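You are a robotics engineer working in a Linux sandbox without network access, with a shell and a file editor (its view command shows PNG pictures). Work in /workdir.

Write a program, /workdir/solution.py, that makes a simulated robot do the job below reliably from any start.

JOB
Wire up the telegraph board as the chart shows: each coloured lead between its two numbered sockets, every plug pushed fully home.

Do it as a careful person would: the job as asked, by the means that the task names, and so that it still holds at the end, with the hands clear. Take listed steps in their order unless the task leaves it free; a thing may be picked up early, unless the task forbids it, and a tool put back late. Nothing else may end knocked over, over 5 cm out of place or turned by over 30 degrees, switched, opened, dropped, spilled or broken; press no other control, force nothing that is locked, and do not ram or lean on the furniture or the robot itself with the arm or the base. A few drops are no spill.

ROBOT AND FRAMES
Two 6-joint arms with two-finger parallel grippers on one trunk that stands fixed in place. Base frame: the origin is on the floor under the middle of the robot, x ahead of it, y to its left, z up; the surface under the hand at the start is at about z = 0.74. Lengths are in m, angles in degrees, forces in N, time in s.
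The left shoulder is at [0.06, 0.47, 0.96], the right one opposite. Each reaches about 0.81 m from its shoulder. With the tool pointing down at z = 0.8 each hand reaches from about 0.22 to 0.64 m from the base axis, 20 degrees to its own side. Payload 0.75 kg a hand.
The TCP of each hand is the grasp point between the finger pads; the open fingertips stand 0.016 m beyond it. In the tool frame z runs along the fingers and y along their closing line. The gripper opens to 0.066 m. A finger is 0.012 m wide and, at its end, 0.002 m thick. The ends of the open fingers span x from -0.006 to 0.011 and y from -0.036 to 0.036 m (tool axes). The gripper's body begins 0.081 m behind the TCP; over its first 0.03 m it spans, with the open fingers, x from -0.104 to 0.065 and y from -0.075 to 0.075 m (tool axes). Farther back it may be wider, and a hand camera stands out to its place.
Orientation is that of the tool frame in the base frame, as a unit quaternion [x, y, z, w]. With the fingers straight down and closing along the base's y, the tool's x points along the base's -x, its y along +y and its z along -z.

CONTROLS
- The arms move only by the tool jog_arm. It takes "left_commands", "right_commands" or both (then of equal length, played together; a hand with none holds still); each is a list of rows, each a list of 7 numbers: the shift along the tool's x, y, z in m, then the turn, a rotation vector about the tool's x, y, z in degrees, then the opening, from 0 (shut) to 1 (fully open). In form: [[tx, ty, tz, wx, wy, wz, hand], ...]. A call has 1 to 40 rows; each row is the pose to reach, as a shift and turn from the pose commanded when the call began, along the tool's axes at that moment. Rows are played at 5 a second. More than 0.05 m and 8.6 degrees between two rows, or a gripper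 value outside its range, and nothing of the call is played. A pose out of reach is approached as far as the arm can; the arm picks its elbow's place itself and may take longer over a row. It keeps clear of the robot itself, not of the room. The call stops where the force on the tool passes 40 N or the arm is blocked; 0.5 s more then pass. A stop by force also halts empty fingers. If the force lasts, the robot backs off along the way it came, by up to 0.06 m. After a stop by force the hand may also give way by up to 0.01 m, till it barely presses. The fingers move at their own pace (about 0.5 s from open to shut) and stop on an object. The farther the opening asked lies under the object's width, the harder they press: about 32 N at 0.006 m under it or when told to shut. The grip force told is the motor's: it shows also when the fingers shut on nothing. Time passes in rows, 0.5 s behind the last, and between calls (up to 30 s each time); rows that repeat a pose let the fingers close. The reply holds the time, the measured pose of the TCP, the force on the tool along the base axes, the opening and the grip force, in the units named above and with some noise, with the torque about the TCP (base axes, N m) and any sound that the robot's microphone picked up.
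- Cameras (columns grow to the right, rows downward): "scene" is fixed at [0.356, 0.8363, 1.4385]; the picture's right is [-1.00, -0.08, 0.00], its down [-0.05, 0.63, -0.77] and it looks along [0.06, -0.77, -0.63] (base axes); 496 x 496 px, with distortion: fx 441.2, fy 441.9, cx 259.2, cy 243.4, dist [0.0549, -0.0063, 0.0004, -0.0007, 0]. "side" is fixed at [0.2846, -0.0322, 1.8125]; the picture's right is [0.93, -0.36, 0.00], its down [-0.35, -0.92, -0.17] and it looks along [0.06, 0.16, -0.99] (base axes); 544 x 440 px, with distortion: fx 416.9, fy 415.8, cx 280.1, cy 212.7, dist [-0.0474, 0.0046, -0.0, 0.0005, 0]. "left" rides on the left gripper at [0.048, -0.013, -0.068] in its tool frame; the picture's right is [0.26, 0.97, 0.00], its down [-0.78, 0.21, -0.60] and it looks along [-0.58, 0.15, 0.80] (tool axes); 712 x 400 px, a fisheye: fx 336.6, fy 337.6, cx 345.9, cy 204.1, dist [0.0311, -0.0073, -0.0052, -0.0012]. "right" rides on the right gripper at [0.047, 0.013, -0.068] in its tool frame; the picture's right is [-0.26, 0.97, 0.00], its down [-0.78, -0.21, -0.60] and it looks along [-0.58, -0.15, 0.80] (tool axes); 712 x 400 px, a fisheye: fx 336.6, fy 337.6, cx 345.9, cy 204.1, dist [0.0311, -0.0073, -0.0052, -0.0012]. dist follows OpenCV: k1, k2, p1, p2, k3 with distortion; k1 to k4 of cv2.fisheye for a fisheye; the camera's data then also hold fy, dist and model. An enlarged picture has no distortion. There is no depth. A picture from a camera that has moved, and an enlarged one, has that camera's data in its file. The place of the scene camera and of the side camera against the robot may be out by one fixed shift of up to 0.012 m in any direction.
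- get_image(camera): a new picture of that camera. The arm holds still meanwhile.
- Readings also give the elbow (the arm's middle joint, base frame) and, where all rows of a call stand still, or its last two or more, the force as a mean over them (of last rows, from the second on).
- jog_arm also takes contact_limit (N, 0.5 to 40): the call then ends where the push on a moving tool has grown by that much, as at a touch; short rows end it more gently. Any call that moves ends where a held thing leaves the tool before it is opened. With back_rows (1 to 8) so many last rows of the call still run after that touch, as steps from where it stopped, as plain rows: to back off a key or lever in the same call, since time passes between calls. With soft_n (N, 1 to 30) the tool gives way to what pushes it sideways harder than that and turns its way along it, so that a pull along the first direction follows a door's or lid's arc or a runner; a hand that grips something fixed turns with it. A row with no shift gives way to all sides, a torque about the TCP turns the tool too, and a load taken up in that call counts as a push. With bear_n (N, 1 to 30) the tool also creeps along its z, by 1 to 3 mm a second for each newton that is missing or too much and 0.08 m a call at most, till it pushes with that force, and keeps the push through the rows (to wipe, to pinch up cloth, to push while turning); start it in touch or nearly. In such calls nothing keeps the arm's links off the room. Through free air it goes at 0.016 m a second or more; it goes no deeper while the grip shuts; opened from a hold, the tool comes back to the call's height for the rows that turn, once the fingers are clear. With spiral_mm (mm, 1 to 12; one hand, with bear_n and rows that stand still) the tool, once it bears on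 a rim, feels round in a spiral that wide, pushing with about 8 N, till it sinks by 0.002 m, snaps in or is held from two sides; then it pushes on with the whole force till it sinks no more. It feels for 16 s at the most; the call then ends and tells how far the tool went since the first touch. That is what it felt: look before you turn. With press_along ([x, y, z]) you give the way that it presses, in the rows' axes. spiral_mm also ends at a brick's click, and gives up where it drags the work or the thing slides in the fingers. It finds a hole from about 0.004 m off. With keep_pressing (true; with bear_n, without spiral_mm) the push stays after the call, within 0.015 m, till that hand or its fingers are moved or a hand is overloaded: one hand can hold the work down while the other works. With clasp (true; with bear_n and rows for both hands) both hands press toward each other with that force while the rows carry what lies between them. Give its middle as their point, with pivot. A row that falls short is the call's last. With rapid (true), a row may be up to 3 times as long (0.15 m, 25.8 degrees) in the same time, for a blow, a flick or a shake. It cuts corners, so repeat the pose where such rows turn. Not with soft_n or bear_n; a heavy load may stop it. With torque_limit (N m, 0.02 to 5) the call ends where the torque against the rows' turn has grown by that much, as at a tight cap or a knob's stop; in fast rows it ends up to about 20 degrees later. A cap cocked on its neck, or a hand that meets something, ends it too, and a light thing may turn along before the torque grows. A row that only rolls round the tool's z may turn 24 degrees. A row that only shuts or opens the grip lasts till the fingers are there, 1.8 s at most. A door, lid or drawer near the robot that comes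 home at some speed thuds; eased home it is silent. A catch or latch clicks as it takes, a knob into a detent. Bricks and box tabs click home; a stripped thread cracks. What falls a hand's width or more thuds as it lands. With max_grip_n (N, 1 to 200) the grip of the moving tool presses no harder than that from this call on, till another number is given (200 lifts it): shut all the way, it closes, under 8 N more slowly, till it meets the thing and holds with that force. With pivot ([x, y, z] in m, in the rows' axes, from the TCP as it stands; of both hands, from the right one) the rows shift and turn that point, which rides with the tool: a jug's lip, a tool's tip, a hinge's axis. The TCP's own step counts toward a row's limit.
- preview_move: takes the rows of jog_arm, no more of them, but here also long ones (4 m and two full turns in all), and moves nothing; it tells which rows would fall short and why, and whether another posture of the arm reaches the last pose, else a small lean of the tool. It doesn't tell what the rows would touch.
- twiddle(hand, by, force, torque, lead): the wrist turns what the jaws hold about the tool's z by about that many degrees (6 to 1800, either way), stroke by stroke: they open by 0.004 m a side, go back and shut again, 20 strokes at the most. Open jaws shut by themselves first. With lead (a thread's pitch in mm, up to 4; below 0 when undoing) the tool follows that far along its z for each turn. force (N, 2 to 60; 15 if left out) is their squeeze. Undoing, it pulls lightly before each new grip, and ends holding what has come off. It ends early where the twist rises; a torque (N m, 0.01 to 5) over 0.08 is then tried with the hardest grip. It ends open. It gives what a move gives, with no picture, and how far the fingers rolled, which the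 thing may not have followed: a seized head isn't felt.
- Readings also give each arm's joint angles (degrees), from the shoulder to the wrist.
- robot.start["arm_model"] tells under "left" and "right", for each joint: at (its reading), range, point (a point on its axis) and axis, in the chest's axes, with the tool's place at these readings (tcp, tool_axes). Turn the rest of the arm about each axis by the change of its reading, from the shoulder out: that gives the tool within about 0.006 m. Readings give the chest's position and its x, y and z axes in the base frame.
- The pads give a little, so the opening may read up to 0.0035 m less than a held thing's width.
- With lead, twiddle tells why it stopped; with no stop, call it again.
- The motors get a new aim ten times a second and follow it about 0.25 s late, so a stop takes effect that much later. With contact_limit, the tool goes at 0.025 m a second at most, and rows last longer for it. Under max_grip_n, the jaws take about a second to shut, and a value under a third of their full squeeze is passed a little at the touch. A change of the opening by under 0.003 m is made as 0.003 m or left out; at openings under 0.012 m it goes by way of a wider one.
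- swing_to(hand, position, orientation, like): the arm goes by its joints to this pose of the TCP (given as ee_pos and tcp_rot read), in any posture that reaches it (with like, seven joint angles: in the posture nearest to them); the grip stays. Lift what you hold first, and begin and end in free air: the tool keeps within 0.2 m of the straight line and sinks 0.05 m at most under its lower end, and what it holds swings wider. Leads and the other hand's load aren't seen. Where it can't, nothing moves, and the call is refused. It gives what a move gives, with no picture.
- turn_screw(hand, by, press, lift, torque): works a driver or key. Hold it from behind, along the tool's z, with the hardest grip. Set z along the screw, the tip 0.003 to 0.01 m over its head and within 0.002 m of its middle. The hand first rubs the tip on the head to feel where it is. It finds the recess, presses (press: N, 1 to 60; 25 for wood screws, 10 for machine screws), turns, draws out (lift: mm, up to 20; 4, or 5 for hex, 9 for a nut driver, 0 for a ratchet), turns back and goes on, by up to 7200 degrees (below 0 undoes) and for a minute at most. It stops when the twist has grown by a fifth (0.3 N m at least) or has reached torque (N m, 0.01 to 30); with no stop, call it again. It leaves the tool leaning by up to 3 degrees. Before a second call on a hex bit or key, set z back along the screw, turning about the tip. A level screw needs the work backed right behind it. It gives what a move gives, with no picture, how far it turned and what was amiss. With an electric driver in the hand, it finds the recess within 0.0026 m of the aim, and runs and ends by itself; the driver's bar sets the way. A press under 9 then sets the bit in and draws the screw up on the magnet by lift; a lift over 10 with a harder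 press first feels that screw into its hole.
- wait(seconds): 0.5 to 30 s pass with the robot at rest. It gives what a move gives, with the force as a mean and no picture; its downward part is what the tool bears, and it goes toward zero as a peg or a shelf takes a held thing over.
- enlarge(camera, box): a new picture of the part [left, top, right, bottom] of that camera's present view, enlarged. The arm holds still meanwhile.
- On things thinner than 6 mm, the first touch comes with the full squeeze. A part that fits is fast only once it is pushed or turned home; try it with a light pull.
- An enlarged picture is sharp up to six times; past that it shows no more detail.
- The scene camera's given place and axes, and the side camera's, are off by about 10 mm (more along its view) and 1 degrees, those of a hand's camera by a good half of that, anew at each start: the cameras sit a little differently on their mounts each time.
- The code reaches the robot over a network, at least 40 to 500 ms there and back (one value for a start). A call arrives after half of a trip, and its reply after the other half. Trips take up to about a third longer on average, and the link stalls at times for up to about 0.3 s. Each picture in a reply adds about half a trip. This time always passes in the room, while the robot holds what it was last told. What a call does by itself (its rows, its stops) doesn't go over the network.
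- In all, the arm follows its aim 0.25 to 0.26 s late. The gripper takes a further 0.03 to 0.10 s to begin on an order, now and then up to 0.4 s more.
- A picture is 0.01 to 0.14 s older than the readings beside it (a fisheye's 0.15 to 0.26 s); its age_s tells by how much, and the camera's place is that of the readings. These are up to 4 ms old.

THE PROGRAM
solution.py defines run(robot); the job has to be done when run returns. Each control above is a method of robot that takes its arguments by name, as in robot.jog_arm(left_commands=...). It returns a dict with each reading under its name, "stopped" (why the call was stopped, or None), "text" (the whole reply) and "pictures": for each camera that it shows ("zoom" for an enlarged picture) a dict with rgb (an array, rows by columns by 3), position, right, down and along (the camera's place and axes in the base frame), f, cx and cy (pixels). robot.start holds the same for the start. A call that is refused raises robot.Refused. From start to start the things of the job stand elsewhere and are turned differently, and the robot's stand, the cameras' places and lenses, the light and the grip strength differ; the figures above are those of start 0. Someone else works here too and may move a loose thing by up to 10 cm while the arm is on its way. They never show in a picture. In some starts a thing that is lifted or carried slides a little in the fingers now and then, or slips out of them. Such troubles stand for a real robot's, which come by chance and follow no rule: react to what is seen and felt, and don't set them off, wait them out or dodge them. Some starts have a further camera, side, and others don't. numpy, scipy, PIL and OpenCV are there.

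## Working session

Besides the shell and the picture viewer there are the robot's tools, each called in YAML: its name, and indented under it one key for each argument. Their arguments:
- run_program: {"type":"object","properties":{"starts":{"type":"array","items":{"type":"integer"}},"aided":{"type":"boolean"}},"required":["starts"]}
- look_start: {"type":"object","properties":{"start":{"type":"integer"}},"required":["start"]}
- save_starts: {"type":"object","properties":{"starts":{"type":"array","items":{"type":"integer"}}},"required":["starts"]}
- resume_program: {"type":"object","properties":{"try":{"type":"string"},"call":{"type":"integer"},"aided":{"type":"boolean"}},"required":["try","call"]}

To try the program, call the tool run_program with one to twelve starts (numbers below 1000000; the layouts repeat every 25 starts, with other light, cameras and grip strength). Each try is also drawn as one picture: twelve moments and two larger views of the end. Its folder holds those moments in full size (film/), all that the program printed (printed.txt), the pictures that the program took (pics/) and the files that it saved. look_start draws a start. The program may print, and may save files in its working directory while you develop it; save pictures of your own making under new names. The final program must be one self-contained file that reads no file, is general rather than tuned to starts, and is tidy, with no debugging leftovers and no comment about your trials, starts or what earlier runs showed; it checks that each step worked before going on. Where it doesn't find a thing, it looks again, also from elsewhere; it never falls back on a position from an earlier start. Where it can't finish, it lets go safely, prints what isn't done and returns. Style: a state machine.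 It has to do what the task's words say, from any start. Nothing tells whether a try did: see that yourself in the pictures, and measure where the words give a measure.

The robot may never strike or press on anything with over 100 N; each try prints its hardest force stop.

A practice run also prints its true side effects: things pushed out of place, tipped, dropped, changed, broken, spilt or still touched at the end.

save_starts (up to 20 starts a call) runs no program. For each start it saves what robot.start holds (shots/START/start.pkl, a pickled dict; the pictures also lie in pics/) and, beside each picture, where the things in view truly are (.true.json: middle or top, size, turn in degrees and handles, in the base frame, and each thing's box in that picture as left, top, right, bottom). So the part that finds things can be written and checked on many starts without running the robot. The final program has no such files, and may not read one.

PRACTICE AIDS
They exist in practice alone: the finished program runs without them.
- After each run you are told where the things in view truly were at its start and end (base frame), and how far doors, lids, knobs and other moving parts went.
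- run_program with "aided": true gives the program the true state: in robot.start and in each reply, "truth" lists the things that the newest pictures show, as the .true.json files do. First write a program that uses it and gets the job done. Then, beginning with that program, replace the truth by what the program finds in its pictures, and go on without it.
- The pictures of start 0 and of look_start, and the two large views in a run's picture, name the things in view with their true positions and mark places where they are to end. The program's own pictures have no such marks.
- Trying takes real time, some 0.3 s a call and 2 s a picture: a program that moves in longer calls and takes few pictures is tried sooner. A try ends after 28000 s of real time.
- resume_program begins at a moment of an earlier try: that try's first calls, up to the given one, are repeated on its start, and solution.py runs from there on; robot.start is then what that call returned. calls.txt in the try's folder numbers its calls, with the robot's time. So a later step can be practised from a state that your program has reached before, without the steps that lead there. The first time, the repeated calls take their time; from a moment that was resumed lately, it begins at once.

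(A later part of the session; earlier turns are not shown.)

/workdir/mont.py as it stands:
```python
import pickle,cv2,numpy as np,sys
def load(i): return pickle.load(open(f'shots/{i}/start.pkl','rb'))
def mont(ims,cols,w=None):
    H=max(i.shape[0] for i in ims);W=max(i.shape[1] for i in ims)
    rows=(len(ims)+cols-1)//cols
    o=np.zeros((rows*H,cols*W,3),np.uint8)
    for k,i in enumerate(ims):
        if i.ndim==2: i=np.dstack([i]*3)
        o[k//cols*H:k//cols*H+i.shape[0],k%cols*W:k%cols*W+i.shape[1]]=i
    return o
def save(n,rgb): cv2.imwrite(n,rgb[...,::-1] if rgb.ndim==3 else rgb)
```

```bash
cd /workdir && cat src/c_board.py src/e_chart.py src/z_dev.py
```

```text
# ---------------------------------------------------------------- board and calibration

SOCKET_ROW = np.array([(2 - k // 2) * 0.135 + (0.5 - k % 2) * 0.052 for k in range(10)])
SOCKET_HEIGHT = 0.037
RING_RADIUS, HOLE_RADIUS = 0.0079, 0.003
SPOKES = np.array([(0.0, np.cos(a), np.sin(a)) for a in np.radians(range(0, 360, 5))])


def table_grey(view):
    """The table's colour in a picture that shows some of it."""
    points = patch(np.linspace(0.28, 0.6, 60), np.linspace(-0.4, 0.6, 120), TABLE_Z)
    rgb = view.sample(view.project(points))[view.shows(points, 0.08)]
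    rgb = rgb[(rgb.min(1) > 0.72 * rgb.max(1)) & (rgb.max(1) > 75)]
    return np.median(rgb, 0) if len(rgb) > 100 else view.arm.grey


def brassiness(view, pixels):
    rgb = view.sample(pixels) / view.arm.grey
    return 0.5 * (rgb[..., 0] + rgb[..., 1]) - rgb[..., 2], rgb.mean(-1)


def find_rings(view, face, reach, sizes=(1.0,)):
    """Brass rings within reach of the socket row, as (y, z) on the plane of the board's face."""
    cell, half = 0.0005, int(22 * max(sizes))
    ys = np.arange(SOCKET_ROW[-1] - 2 * reach - 0.012, SOCKET_ROW[0] + 2 * reach + 0.012, cell)
    zs = np.arange(-reach - 0.012, reach + 0.012, cell)
    Y, Z = np.meshgrid(ys, zs)
    pixels = view.project(face.outward(np.stack([0 * Y, Y, Z], -1)))
    yellow, bright = (channel.astype(np.float32) for channel in brassiness(view, pixels))
    radii = [np.hypot(*np.mgrid[-half:half + 1, -half:half + 1]) * cell / size for size in sizes]
    shapes = [cv2.GaussianBlur(((r < RING_RADIUS) & (r > HOLE_RADIUS)).astype(np.float32), (0, 0), 1.5) for r in radii]
    scores = np.array([cv2.matchTemplate(yellow, shape, cv2.TM_CCOEFF_NORMED) for shape in shapes])
    score = scores.max(0)
    peaks = (score > 0.78) & (score == cv2.dilate(score, np.ones((15, 15))))
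    rings = []
    for i, j in np.argwhere(peaks[1:-1, 1:-1]) + 1:
        part, k = np.s_[i:i + 2 * half + 1, j:j + 2 * half + 1], scores[:, i, j].argmax()
        brass, plate = shapes[k] > 0.8, np.abs(radii[k] - RING_RADIUS - 0.0022) < 0.0008
        brightness = np.median(bright[part][brass])
        if (view.lens.shows(pixels[part][radii[k] < RING_RADIUS + 0.001], 1).all()
                and np.median(bright[part][plate]) < 0.7 * brightness
                and np.median(yellow[part][brass]) > 0.2 * brightness):
            dy, dz = peak_offset(*score[i, j - 1:j + 2]), peak_offset(*score[i - 1:i + 2, j])
            rings.append((ys[j + half] + dy * cell, zs[i + half] + dz * cell))
    return np.array(rings).reshape(-1, 2)


def number_row(rings, doubt):
    """Number a row of rings that may be seen up to doubt away from its place: {socket: ring}."""
    best = {}
    for trio in itertools.combinations(np.argsort(-rings[:, 0]), 3):
        y, z = rings[list(trio)].T
        if y[0] - y[2] < 0.17:
            continue
        in_line = np.abs(rings[:, 1] - z[0] - (rings[:, 0] - y[0]) * (z[2] - z[0]) / (y[2] - y[0])) < 0.004
        if not in_line[trio[1]] or in_line.sum() <= len(best):
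            continue
        for sockets in itertools.product(*(np.flatnonzero(np.abs(SOCKET_ROW - v) < doubt) for v in y)):
            s = SOCKET_ROW[list(sockets)]
            if not (s[0] > s[1] > s[2] and 0.65 < (y[0] - y[2]) / (s[0] - s[2]) < 1.5):
                continue
            scale, shift, slant = np.linalg.lstsq(np.stack([s, np.ones(3), -s * y], 1), y, rcond=None)[0]
            gaps = np.abs(((scale * SOCKET_ROW + shift) / (1 + slant * SOCKET_ROW))[:, None] - rings[:, 0])
            gaps[:, ~in_line] = 1
            found = {k: gaps[k].argmin() for k in range(10) if gaps[k].min() < 0.003}
            if abs(slant) < 0.9 and len(found) > len(best):
                best = found
    return best


class Board:
    """The board's face, and the arms' calibration, fitted to every sighting of the sockets.

    The face's x points into the sockets, its y along their row, and its origin is the row's middle.
    """

    ARM_SPREAD = np.r_[np.radians([0.8, 0.5, 0.5, 2.5, 1.5, 2.5]), [0.006] * 3, np.radians([0.4] * 3)]
    SPREAD = np.r_[0.1, 0.1, 0.001, 0.3, ARM_SPREAD, ARM_SPREAD]

    def __init__(self, arms):
        self.arms = arms
        self.expected = np.r_[0.55, 0.1, TABLE_Z + SOCKET_HEIGHT, 0.0, np.zeros(24)]
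        self.forget()

    def forget(self):
        self.sightings, self.finger_maps = [], {}
        self.adopt(self.expected)

    def adopt(self, values):
        self.values = values
        self.face = Pose(values[:3], spin(UP * values[3]))
        self.heading = np.degrees(values[3])
        self.table = values[2] - SOCKET_HEIGHT
        for arm, own in zip(self.arms, values[4:].reshape(2, 12)):
            arm.offsets = own[:6]
            arm.mount = Pose(arm.nominal_mount.p + own[6:9], spin(own[9:]) @ arm.nominal_mount.R)

    def socket(self, index):
        """A socket's frame, which is that of a plug seated in it."""
        return Pose(self.face.outward([0, SOCKET_ROW[index], 0]), self.face.R)

    def clearance(self, tool, width):
        """How far a hand keeps off the board, with its base plate and the things on top of it."""
        points = self.face.inward(tool.outward(np.vstack([both_fingers(FINGER_HULL, width), BODY_HULL])))
        steps = np.array([(-0.008, -0.028), (0.0, 0.031), (0.012, 0.103)])
        return np.maximum(steps[:, 0] - points[:, :1], points[:, 2:] - steps[:, 1]).min()

    def note_sockets(self, view):
        """Keep the sockets that a picture shows; returns their number."""
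        if any(arm is view.arm for arm, *_ in self.sightings):
            rings = find_rings(view, self.face, 0.02)
            gaps = np.hypot(SOCKET_ROW[:, None] - rings[:, 0], rings[:, 1])
            found = {k: gaps[k].argmin() for k in range(10) if gaps[k].min(initial=1) < 0.02}
        else:
            rings = find_rings(view, self.face, 0.11, (0.8, 1.0, 1.25))
            found = number_row(rings, 0.065 if self.sightings else 0.2)
            if len(found) < 5 or not (self.sightings or min(found) < 2 and max(found) > 7):
                return 0
        if found:
            points = self.face.outward([[0, *rings[i]] for i in found.values()])
            self.sightings.append((view.arm, view.q, list(found), unit(view.camera.inward(points))))
        return len(found)

    def note_fingers(self, views):
        """Keep each pixel's distance from the open fingers, which are what stays dark in all views."""
        still = np.percentile([view.rgb.mean(-1) for view in views], 75, axis=0).astype(np.float32)
        large = cv2.resize(still, None, fx=4, fy=4, interpolation=cv2.INTER_CUBIC)
        dark = (large < 0.62 * np.median(still[20:150, 250:450])).astype(np.uint8)
        distance = cv2.distanceTransform(1 - dark, cv2.DIST_L2, 5) - cv2.distanceTransform(dark, cv2.DIST_L2, 5)
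        self.finger_maps[views[0].arm] = cv2.GaussianBlur(distance / 4, (0, 0), 1).astype(float)

    def misses(self, values):
        """How far sockets and fingers were seen from where they should be, in about a third of a pixel."""
        self.adopt(values)
        sockets = self.face.outward(SOCKET_ROW[:, None] * [0, 1, 0])
        parts = [1000 * (unit((arm.forward(q + arm.offsets) @ arm.mount).inward(sockets[numbers])) - rays)
                 for arm, q, numbers, rays in self.sightings]
        for arm, distance in self.finger_maps.items():
            pixels = arm.lens.project(arm.mount.inward(both_fingers(FINGER_EDGES, FULL_OPENING)))
            gaps = ndimage.map_coordinates(distance, 4 * pixels[:, ::-1].T + 1.5, order=1, mode="nearest")
            parts.append(0.7 * gaps[:, None] * [1, 0, 0])
        return np.concatenate(parts).ravel()

    def fit(self):
        """Refit everything; returns the typical miss."""
        weights = np.ones_like(self.misses(self.values))
        for _ in range(3):
            values = least_squares(
                lambda v: np.r_[weights * self.misses(v), 0.6 * (v - self.expected) / self.SPREAD],
                self.values, x_scale=self.SPREAD, max_nfev=6).x
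            misses = np.linalg.norm(self.misses(values).reshape(-1, 3), axis=1)
            weights = np.repeat(1 / np.sqrt(1 + (misses / 1.5) ** 2), 3)
        return np.median(misses)


def fit_ring(view, socket, cover):
    """The socket as a close picture shows it, with part of its ring behind the body cover."""
    for reach in (0.004, 0.002, 0.001):
        radii = RING_RADIUS + np.arange(-reach - 0.0005, reach + 0.00055, 0.0001)
        points = socket.outward(radii[:, None] * SPOKES[:, None])
        yellow, _ = brassiness(view, view.project(points))
        seen = view.shows(points, 0.008) & ~view.behind(cover, points, 0.012)
        drop = (yellow[:, :-6] - yellow[:, 6:]) * (seen[:, :-6] & seen[:, 6:] & (yellow[:, 6:] < 0.6 * yellow[:, :-6]))
        rows = np.flatnonzero(drop.max(1) > max(0.12, 0.5 * drop.max()))
        if len(rows) < 14:
            return None
        near = np.abs(np.arange(drop.shape[1]) - drop.argmax(1)[:, None]) <= 5
        share = np.maximum(drop - 0.3 * drop.max(1, keepdims=True), 0)[rows] * near[rows]
        edge = socket.outward((share @ radii[3:-3] / share.sum(1))[:, None] * SPOKES[rows]) - view.camera.p

        def gaps(shift):
            centre = socket.outward(shift) - view.camera.p
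            on_face = edge * (centre @ socket.R[:, 0] / (edge @ socket.R[:, 0]))[:, None]
            return (np.linalg.norm(on_face - centre, axis=1) - RING_RADIUS) / 0.0002

        shift = least_squares(lambda v: np.r_[gaps(v), v[0] / 0.00002], np.zeros(3),
                              x_scale=0.001, loss="soft_l1", f_scale=0.5).x
        socket = socket.shifted(socket.R @ shift)
    return socket if (np.abs(gaps(np.zeros(3))) < 1.5).sum() >= 14 else None


# ---------------------------------------------------------------- the chart

def dark_blocks(dark):
    """The corners of each block-shaped patch: top left, top right, bottom right, bottom left."""
    blocks = []
    for contour in cv2.findContours(dark, cv2.RETR_EXTERNAL, cv2.CHAIN_APPROX_NONE)[0]:
        hull = cv2.convexHull(contour)[:, 0]
        corners = hull[(hull @ [[-1, 1, 1, -1], [-1, -1, 1, 1]]).argmax(0)].astype(np.float32)
        area = cv2.contourArea(hull)
        if 1200 < area < 12000 and min(cv2.contourArea(contour), cv2.contourArea(corners)) > 0.6 * area:
            blocks.append(corners)
    return sorted(blocks, key=lambda corners: corners[:, 0].mean())


def read_chart(view, plane):
    """The colour of the line that leaves each of the chart's ten terminals, or None if unsure.

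    The chart draws the five units as dark blocks in a row, with two lines going down from each.
    """
    z, y = np.mgrid[0.16:-0.16:-0.001, 0.4:-0.4:-0.001]
    points = plane.outward(np.stack([0 * y, y, z], -1))
    rgb, seen = view.sample(view.project(points)), view.shows(points)
    if seen.sum() < 20000:
        return None
    dark = seen & (rgb.max(-1) < 0.5 * np.percentile(rgb.max(-1)[seen], 75))
    blocks = dark_blocks(cv2.morphologyEx(dark.astype(np.uint8), cv2.MORPH_OPEN, np.ones((3, 3))))
    square = np.float32([(0, 0), (1, 0), (1, 1), (0, 1)])
    for row in itertools.combinations(blocks, 5):
        steps = np.diff([corners[2:].mean(0) for corners in row], axis=0)
        if np.linalg.norm(np.diff(steps, axis=0), axis=1).max() > 0.15 * np.linalg.norm(steps, axis=1).mean():
            continue
        colours = []
        for corners in row:
            warp = cv2.getPerspectiveTransform(square, corners)
            below = cv2.warpPerspective(rgb, warp @ [[0.01, 0, 0], [0, 0.01, 1.04], [0, 0, 1]], (100, 7),
                                        flags=cv2.INTER_LINEAR | cv2.WARP_INVERSE_MAP).mean(0)
            paper = np.median(np.vstack([below[:12], below[44:56], below[88:]]), 0)
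            for part in below[12:44], below[56:88]:
                widths = {colour: likeness(part / paper, colour).sum() for colour in TINTS if colour != "white"}
                colours.append(max(widths, key=widths.get) if max(widths.values()) > 3 else "white")
        if all(colours.count(colour) == 2 for colour in TINTS):
            return colours
    return None


# ================= development harness (not part of the final program)
import pickle as _pk, builtins as _b, time as _time, traceback as _tb, os as _os, sys as _sys
_LOG = []; _PICS = {}; _OUT = open("out.txt", "w"); _N = [0]; _SNAP = {}; _J = [None]; _NOTES = {}; _BASE = [0]
np.set_printoptions(precision=1, suppress=True, linewidth=200)
def _say(*a): _b.print(f"[{_N[0]}]", *a, file=_OUT, flush=True)
def print(*a):
    _say('!!', *a); _b.print(f"[{_N[0]}]", *a)
_call = Link.call
def _logged(self, name, **k):
    r = _call(self, name, **k); _N[0] += 1
    _LOG.append((_N[0], name, k, {a: b for a, b in self.readings.items() if a not in ("pictures", "arm_model")}, r.get("heard"), _sys._getframe(2).f_code.co_name))
    if r.get("heard") and r["heard"] != "snap": _say("HEARD", r["heard"])
    for c, p in r["pictures"].items():
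        _PICS[_N[0]] = dict({a: b for a, b in p.items() if a != "rgb"}, cam=k.get("camera"), box=k.get("box"))
    return r
Link.call = _logged
def _mm(v): return np.round(1000 * np.asarray(v), 1)
def _pl(p): return f"{_mm(p.outward(PLUG_MIDDLE)).round()} h{heading_of(p.R[:, 0]):.0f}" if p else None
def _hd(h): return f"{_mm(h.outward(GRIP_POINT))[[0, 2]]} p{np.degrees(np.arcsin(h.R[2, 0])):.1f}"
def _freeze(j):
    def A(a): return a and a.hand
    def PL(p): return p and tuple(p._replace(grip=(A(p.grip.arm), *p.grip[1:4], tuple(p.grip.pinch)), plug=_P(p.plug), spot=_P(p.spot)))
    plan = PL(j.plan)
    return dict(values=j.board.values, arm=A(j.arm), wiring=j.wiring, colour=j.colour, plan=plan, held=_P(j.held), socket=_P(j.socket), home=set(j.home), top=j.uppermost,
                seated={k: (PL(a), _P(p), _P(s), f) for k, (a, p, s, f) in j.seated.items()}, fresh=dict(j.fresh_starts), setbacks=dict(j.setbacks), last={k: list(v) for k, v in j.table.last_seen.items()},
                arms=[(a.grey, a.lead, a.opening) for a in j.arms], clutter=(j.table.clutter * 255).astype(np.uint8)[::2, ::2], ncal=len(j.board.finger_maps))
def _P(p): return p and (p.p, p.R)
def _thaw(j, d):
    def A(h): return h and j.arms[HANDS.index(h)]
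    def P(p): return p and Pose(*p)
    j.board.adopt(d['values']); j.arm = A(d['arm']); j.wiring = d['wiring']; j.colour = d['colour']; j.held = P(d['held']); j.socket = P(d['socket']); j.home = set(d['home']); j.uppermost = d.get('top')
    def PL(t): c, plug, g, s, spot = t; return Plan(c, P(plug), Grip(A(g[0]), *g[1:4], Pinch(*g[4]) if len(g) > 4 else PINCHES[0]), s, P(spot))
    j.plan = d['plan'] and PL(d['plan'])
    j.seated = {k: Seat(PL(a), P(p), P(s), f[0] if f else np.array([6., -6, -2])) for k, (a, p, s, *f) in d['seated'].items()}; j.fresh_starts = Counter(d.get('fresh', {})); j.setbacks = Counter(d['setbacks']); j.table.last_seen = d['last']
    for a, (g, l, o) in zip(j.arms, d['arms']): a.grey, a.lead, a.opening = g, l, o
    j.table.clutter = cv2.resize(d['clutter'], j.table.SIZE[::-1]).astype(np.float32) / 255
    j.board.finger_maps = {a: None for a in j.arms[:d['ncal']]}
def _wrap(owner, name, after=None, before=None):
    f = getattr(owner, name) if not isinstance(owner, dict) else owner[name]
    def g(*a, **k):
        memo = before(*a, **k) if before else None
        r = f(*a, **k)
        if after: after(r, memo, *a, **k)
        return r
    g.__name__ = name
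    if isinstance(owner, dict): owner[name] = g
    else: setattr(owner, name, g)
class _Stop(Exception): pass
def _state(name):
    def before(j):
        _SNAP[_N[0]] = name, _freeze(j)
        if _DEV.get('stop') and _DEV['stop'](j, name) or _N[0] > _DEV.get('most', 800): raise _Stop()
        if name in ('pick_up', 'lay_down'):
            p = j.plan; g = p.grip
            _say(name, j.colour, g.arm.hand[0], g[1:4], _pl(p.plug), '->', p.socket + 1 if p.spot is None else _pl(p.spot), f'cost {p.cost:.1f}')
        elif name == 'study_chart':
            _say('face', _mm(j.board.face.p), round(j.board.heading, 2))
        elif name in ('recover', 'inspect', 'finish', 'draw_free', 'pull_out'): _say(name)
    _wrap(Job, name, None, before)
for _n in 'calibrate study_chart choose_lead find_plug pick_up examine draw_free lay_down insert confirm pull_out inspect recover finish'.split(): _state(_n)
_LAST = {}
_wrap(Job, 'examine', lambda r, m, j: _say('!! put back') if j.plan.spot is j.plan.plug else None)
def _fitted(r, m, view, guess, colour, prior):
    _LAST.setdefault('fits', []).append(r); _NOTES.setdefault(_N[0], []).append((prior.__name__, colour, _P(guess), _P(r[0]), r[1]))
_wrap(globals(), 'fit_plug', _fitted)
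def _ring(r, m, view, socket, cover):
    _LAST['ring'] = r and _mm(socket.inward(r.p)); _NOTES.setdefault(_N[0], []).append(('ring', None, _P(socket), _P(r), 0))
_wrap(globals(), 'fit_ring', _ring)
_wrap(Job, 'measure_hold', lambda r, m, j: _say('  hold', _hd(m), '->', _hd(j.held), f"ag {max(n[4] for n in _NOTES[_N[0]]):.2f}/{len(_NOTES[_N[0]])}"), lambda j: j.held)
_wrap(Job, 'plug_in', lambda r, m, j, i: _say('  gap', i + 1, r and _mm(-r.p[0]), r and np.degrees(r.R[1:, 0]), 'ag', round(max(float(f[1]) for f in _LAST['fits'][-3:]), 2), 'ring', _LAST['ring']))
_wrap(Job, 'grasp', lambda r, m, j, plug: _say('  grasp', j.plan.grip.pinch[:2], 'w', j.arm.width, 'off', _mm(m.outward(GRIP_POINT)), 'plug dz', _mm(plug.outward(PLUG_MIDDLE)[2] - j.board.table - PLUG_RADIUS), 'open', _mm(_LAST['open'])),
      lambda j, plug: (_LAST.update(open=j.arm.width), j.arm.pose.inverse() @ plug)[1])
_TR = []
def _creep(r, m, arm, point, goal, way, step, turn=None): _TR.append((step, arm.pose.outward(point), None, arm.force, goal, way))
_wrap(Arm, 'creep', _creep)
_wrap(Arm, 'press', lambda r, m, arm, point, force, turn=None: _TR.append((None, arm.pose.outward(_J[0].held.outward(PIN_TIP)), force, arm.force)))
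def _pushed(r, m, j, drag, efforts):
    socket = j.socket
    T = np.array([socket.inward(t[1]) for t in _TR]); k = sum(t[0] is not None for t in _TR); e = np.argmin(np.abs(T[:, 0] + 0.0005))
    _say('  push', j.plan.socket + 1, 'IN' if r else 'JAM', 'snap' if j.link.sounds['snap'] > m else 'SILENT', 'n', k, len(T) - k, 'ring', _LAST.get('ring'), 'entry', _mm(T[e]), 'idle', drag[0].round(),
         ' '.join(f'{1000 * p[0]:.1f}/{t[3][0]:.0f}' for p, t in zip(T[max(k - 1, 0):], _TR[max(k - 1, 0):])), ('STOP ' + j.link.readings['stopped'][30:75]) if j.link.readings['stopped'] else '')
    _TR.clear()
_wrap(Job, 'push', _pushed, lambda j, *a: j.link.sounds['snap'])
_wrap(Job, 'steer_in', None, lambda j, aim: _TR.clear())
_wrap(Job, 'take_seated', lambda r, m, j, gap: _TR.clear())
_wrap(Job, 'pull_out', lambda r, m, j: _say('  pulled', ' '.join(f'{1000 * j.socket.inward(t[1])[0]:.1f}/{t[3][0]:.0f}' for t in _TR)))
def _lowered(r, m, j, *a):
    if _DEV.get('lower'): _say('  lower', [(float(_mm(t[0])), float(_mm(t[5] @ (t[4] - t[1])))) for t in _TR])
_wrap(Job, 'lower', _lowered, lambda j, *a: _TR.clear())
def _watch(r, m, arm, *a, **k):
    if _sys._getframe(2).f_code.co_name == 'draw_free':
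        if _DEV.get('film') == 1 or _DEV.get('film') and k.get('pause'): arm.link.call('get_image', camera='scene')
_wrap(Arm, 'move', _watch)
def run(robot):
    t = _time.process_time(); first = None
    try:
        if 'resume' in _DEV:
            now = robot.start; src = _DEV['resume']
            old = _pk.load(open(f'/workdir/runs/{src[0]}/log.pkl', 'rb'))
            robot.start = old['start']; j = Job(robot); j.link.readings.update(now)
            name, d = old['snap'][src[1]]; _thaw(j, d); _N[0] = src[1]
            for a in j.arms: a.read_joints()
            j.calibrate = getattr(j, src[2] if len(src) > 2 else name)
            if _DEV.get('prepare'): _DEV['prepare'](j)
        else: j = Job(robot)
        _J[0] = j; j.run()
    except _Stop: pass
    except Exception:
        _say(_tb.format_exc()); _b.print(_tb.format_exc()[-1200:])
    finally:
        _say("cpu", _time.process_time() - t, 'home', sorted(k + 1 for k in _J[0].home), 't', _J[0].link.readings['t'])
        st = dict(robot.start); st['pictures'] = {h: dict(st['pictures'][h], rgb=np.zeros(st['pictures'][h]['rgb'].shape[:2], bool)) for h in HANDS}
        _pk.dump(dict(log=_LOG, pics=_PICS, start=st, snap=_SNAP, notes=_NOTES), open("log.pkl", "wb"))
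```

```bash
cd /workdir && mkdir -p old/src_030 && cp src/*.py old/src_030/ && cat t54.py | head -50; cat dbg.py | head -70; cat t47.py; cat t51.py
```

```text
from dbg import *
rows={}
for name in ('030_start60','030_start62','029_start57'):
    R=Run(name)
    for n,notes in R.notes.items():
        if n not in R.files or R.log[n][5] not in ('pick_up',): continue
        x=max([x for x in notes if x[0] in('lying','between_pads')],key=lambda x:x[4],default=None)
        if not x or x[4]<0.93 or x[1]=='white': continue
        v=R.view(n); P=Pose(*x[3])
        for s in np.arange(-0.046,-0.029,0.001):
            c=P.outward([s,0,0]); side=unit(np.cross(c-v.camera.p,P.R[:,0]))
            r=np.arange(-0.008,0.008,0.00005); pts=c+r[:,None]*side
            if not v.shows(pts[::40]).all(): continue
            like=likeness(v.sample(v.project(pts)[None])[0]/v.arm.grey,x[1])>0.6
            if like.any(): rows.setdefault(round(1000*s),[]).append((like.sum()*0.025,1000*r[like].mean()))
for k in sorted(rows): a=np.array(rows[k]); print(k,len(a),np.percentile(a[:,0],[25,50,75]).round(2).tolist(),'off',np.percentile(np.abs(a[:,1]),[50,90]).round(2).tolist())
import sys,time,glob,pickle,os
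exec(''.join(open(f).read() for f in sorted(glob.glob('/workdir/src/[a-w]_*.py'))))
from mont import *
np.set_printoptions(precision=1,suppress=True,linewidth=220)
class Fake: pass
def flip(a): return np.ascontiguousarray(a[::-1,::-1]).astype(np.uint8)
class Run:
    def __init__(s,name):
        s.dir=sorted(glob.glob(f'/workdir/runs/{name}*'))[0]; s.d=pickle.load(open(s.dir+'/log.pkl','rb'))
        r=Fake(); r.start=s.d['start']; s.job=Job(r); s.log={l[0]:l for l in s.d['log']}
        files=[f for f in sorted(glob.glob(s.dir+'/pics/*.png'),key=lambda f:int(os.path.basename(f).split('_')[0])) if not os.path.basename(f).startswith('000')]
        s.files=dict(zip(sorted(s.d['pics']),files[-len(s.d['pics']):])); s.notes=s.d['notes']
    def at(s,n):
        k=max(k for k in s.d['snap'] if k<n); name,d=s.d['snap'][k]; j=s.job
        j.board.adopt(d['values']); j.link.readings.update(s.log[n][3]); j.wiring=d['wiring']; j.colour=d['colour']; j.seated=d['seated']
        j.table.clutter=cv2.resize(d['clutter'], j.table.SIZE[::-1]).astype(np.float32)/255
        for a,(g,l,o) in zip(j.arms,d['arms']): a.grey=g; a.read_joints()
        j.arm=d['arm'] and j.arms[HANDS.index(d['arm'])]
        return d
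    def view(s,n):
        s.at(n); p=dict(s.d['pics'][n]); p['rgb']=cv2.imread(s.files[n])[...,::-1].copy()
        return View(s.job.arms[HANDS.index(p['cam'])],p)
    def draw(s,n,scale=1.0):
        v=s.view(n); im=v.rgb.astype(np.uint8).copy()
        for note in s.notes.get(n,[]):
            if note[0]=='push': continue
            kind,colour,g,r,ag=note
            for P,c in ((g,(255,0,255)),(r,(0,255,255))):
                if not P or (kind=='lying' and P is g): continue
                P=Pose(*P)
                if kind=='ring':
                    a=np.linspace(0,6.283,40); px=v.project(P.outward(RING_RADIUS*np.stack([0*a,np.cos(a),np.sin(a)],1))); px=np.vstack([px,v.project(P.p)])
                else: px=np.vstack([outline(v,P)[1][::2],v.project(P.outward(PIN_TIP))])
                for q in px: cv2.circle(im,tuple(int(round(x)) for x in q),2 if v.lens.k is None else 0,c,-1)
        im=flip(im)
        if scale!=1: im=cv2.resize(im,None,fx=scale,fy=scale,interpolation=cv2.INTER_AREA)
        cv2.putText(im,f'{n} {s.log[n][5]}',(5,20),0,0.6,(255,0,255),2); return im
if __name__=='__main__':
    R=Run(sys.argv[1]); ns=[]
    for a in sys.argv[4:]:
        if a.isdigit(): ns.append(int(a))
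        elif '-' in a: lo,hi=map(int,a.split('-')); ns+=[n for n in R.files if lo<=n<=hi]
        else: ns+=[n for n in R.files if R.log[n][5]==a]
    save('/workdir/v/s.png',mont([R.draw(n,float(sys.argv[3])) for n in ns],int(sys.argv[2])))
from dbg import *
import multiprocessing as mp
def one(name):
    R=Run(name); out=[]
    for n,notes in R.notes.items():
        pl=[x for x in notes if x[0]=='between_pads']
        if not pl or n not in R.files or pl[0][1]=='white' and 'all' not in sys.argv: continue
        v=R.view(n); colour=pl[0][1]; held=v.tool.inverse()@Pose(*pl[0][2]); fits=[]
        def between_pads(plug):
            now = v.tool.inverse() @ plug
            shift = now.outward(GRIP_POINT) - expected.outward(GRIP_POINT)
            return [*(shift / [0.002, 0.0003, 0.002]), *(expected.R.T @ now.R[:, 0])[1:] / [0.01, 0.05]]
        for slide in (0, 0.005, -0.005, 0.01, -0.01, 0.015):
            expected = held @ Pose([slide, 0, 0], np.eye(3))
            fits.append(fit_plug(v, v.tool @ expected, colour, between_pads))
            if fits[-1][1] > 0.86: break
        P,ag=max(fits,key=lambda f:f[1]); o=max(pl,key=lambda x:x[4]); O=Pose(*o[3])
        out.append((name,n,colour,float(o[4]),float(ag),1000*O.inward(P.outward(PIN_TIP))-1000*PIN_TIP,len(fits),np.degrees(np.arcsin((v.tool.inverse()@P).R[2,0]))))
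    return out
names=[d.split('/')[-1] for a in sys.argv[1:] if a!='all' for d in sorted(glob.glob(f'/workdir/runs/{a}*'))]
with mp.Pool(2) as p: res=sum(p.map(one,names),[])
pickle.dump(res,open('/tmp/t47.pkl','wb'))
for c in TINTS:
    r=[x for x in res if x[2]==c]
    if not r: continue
    a=np.array([x[3:5] for x in r]); d=np.array([x[5] for x in r]); g=a[:,0]>0.9
    print(c,len(r),'old<.66/.86',(a[:,0]<.66).sum(),(a[:,0]<.86).sum(),'new',(a[:,1]<.66).sum(),(a[:,1]<.86).sum(),'d rms',np.round(np.sqrt((d[g]**2).mean(0)),2).tolist())
for x in res:
    if x[4]<0.8 or np.abs(x[5]).max()>0.8: print(x[0][-7:],x[1],x[2],f'{x[3]:.2f}->{x[4]:.2f}',x[5],x[6],f'p{x[7]:.0f}')
from dbg import *
import multiprocessing as mp, re
def one(name):
    R=Run(name); out=[]; txt=open(R.dir+'/out.txt').read()
    grasps={int(a):b for a,b in re.findall(r"\[(\d+)\]   grasp \((.*?)\) w",txt)}
    ns=[n for n in R.files if R.log[n][5]=='pick_up']
    for n in ns:
        if n+2 in ns: continue
        v=R.view(n); d=R.at(n); j=R.job; c,plug,g,s,spot=d['plan']
        mid=Pose(*plug).outward(PLUG_MIDDLE)
        found=j.table.survey(v,mid,0.06,set(TINTS),list(d['seated']))[j.colour]
        if not found: out.append((name,n,None,None,None)); continue
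        P=min(found,key=lambda o:np.linalg.norm(o.outward(PLUG_MIDDLE)-mid))
        st=j.table.strays(v,P,j.colour); grip=Grip(v.arm,*g[1:4])
        new=j.planner.best_pinch(grip,P,st,Counter()).pinch; old=j.planner.best_pinch(grip,P,st[:0],Counter()).pinch
        im=None
        if new!=old or new.part!='body':
            im=v.rgb.astype(np.uint8).copy()
            for q in v.project(P.outward(st)) if len(st) else []: cv2.circle(im,tuple(int(x) for x in q),1,(255,0,255),-1)
            for sgn in (-1,1):
                a,b=v.project(P.outward([[new.x-0.005,sgn*new.opening/2,-0.004],[new.x+0.005,sgn*new.opening/2,-0.004]])).astype(int); cv2.line(im,tuple(map(int,a)),tuple(map(int,b)),(0,255,255),4)
            c=v.project(P.outward(PLUG_MIDDLE)).astype(int); im=im[max(c[1]-200,0):c[1]+200,max(c[0]-200,0):c[0]+200]
            im=cv2.resize(flip(im),(220,220),interpolation=cv2.INTER_AREA); cv2.putText(im,f'{name[-2:]} {n} {new.part}',(5,20),0,0.6,(255,0,255),2)
        out.append((name,n,old,new,im))
    return out
names=[d.split('/')[-1] for a in sys.argv[1:] for d in sorted(glob.glob(f'/workdir/runs/{a}*'))]
with mp.Pool(2) as p: res=sum(p.map(one,names),[])
print(len(res),'none',[(x[0][-2:],x[1]) for x in res if x[2] is None], Counter(x[3].part for x in res if x[3]))
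save('/workdir/v/s.png',mont([x[4] for x in res if x[4] is not None][:30],6))
```

```bash
cd /workdir && ls runs | tr '\n' ' '; cat sm.py; cat dbg2.py; du -sh runs; df -h . | tail -1
```

```text
003_start0 004_start0 005_start0 006_start1 006_start4 007_start1 008_start1 009_start1 010_start1 011_start1 012_start1 013_start1 014_start1 015_start1 016_start1 017_start0 017_start2 017_start3 017_start5 017_start6 017_start7 017_start8 017_start9 018_start0 019_start0 019_start1 019_start2 019_start3 020_start0 020_start1 020_start2 020_start5 021_start0 022_start0 023_start0 024_start0 025_start29 025_start33 025_start38 025_start43 025_start46 025_start48 026_start38 027_start38 028_start48 029_start53 029_start56 029_start57 029_start59 029_start63 029_start68 030_start60 030_start61 030_start62 030_start64 030_start81 030_start88 import sys,glob,re
for a in sys.argv[1:]:
    for d in sorted(glob.glob(f'/workdir/runs/{a}*')):
        L=open(d+'/out.txt').read().splitlines()
        print(d.split('/')[-1], 'relays',sum(' lay_down ' in l for l in L),'|',L[-1][:110])
        for l in L:
            if re.search(r"!!|JAM|SILENT|HEARD|'cord'|'pin'|Trace|Error|gap \d+ None",l): print('   ',l[:190])
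from dbg import *
ims=[]
for a in sys.argv[3:]:
    name,ns=a.split(':'); R=Run(name)
    for b in ns.split(','):
        if b.isdigit(): L=[int(b)]
        elif '-' in b: lo,hi=map(int,b.split('-')); L=[n for n in R.files if lo<=n<=hi and R.d['pics'][n]['cam'] in HANDS]
        else: L=[n for n in R.files if R.log[n][5]==b]
        for n in L:
            im=R.draw(n,float(sys.argv[2])); cv2.putText(im,name[-7:],(5,42),0,0.6,(255,0,255),2); ims.append(im)
save('/workdir/v/s.png',mont(ims,int(sys.argv[1])))
2.0G	runs
/dev/vda        252G  3.7G   78G   5% /
```

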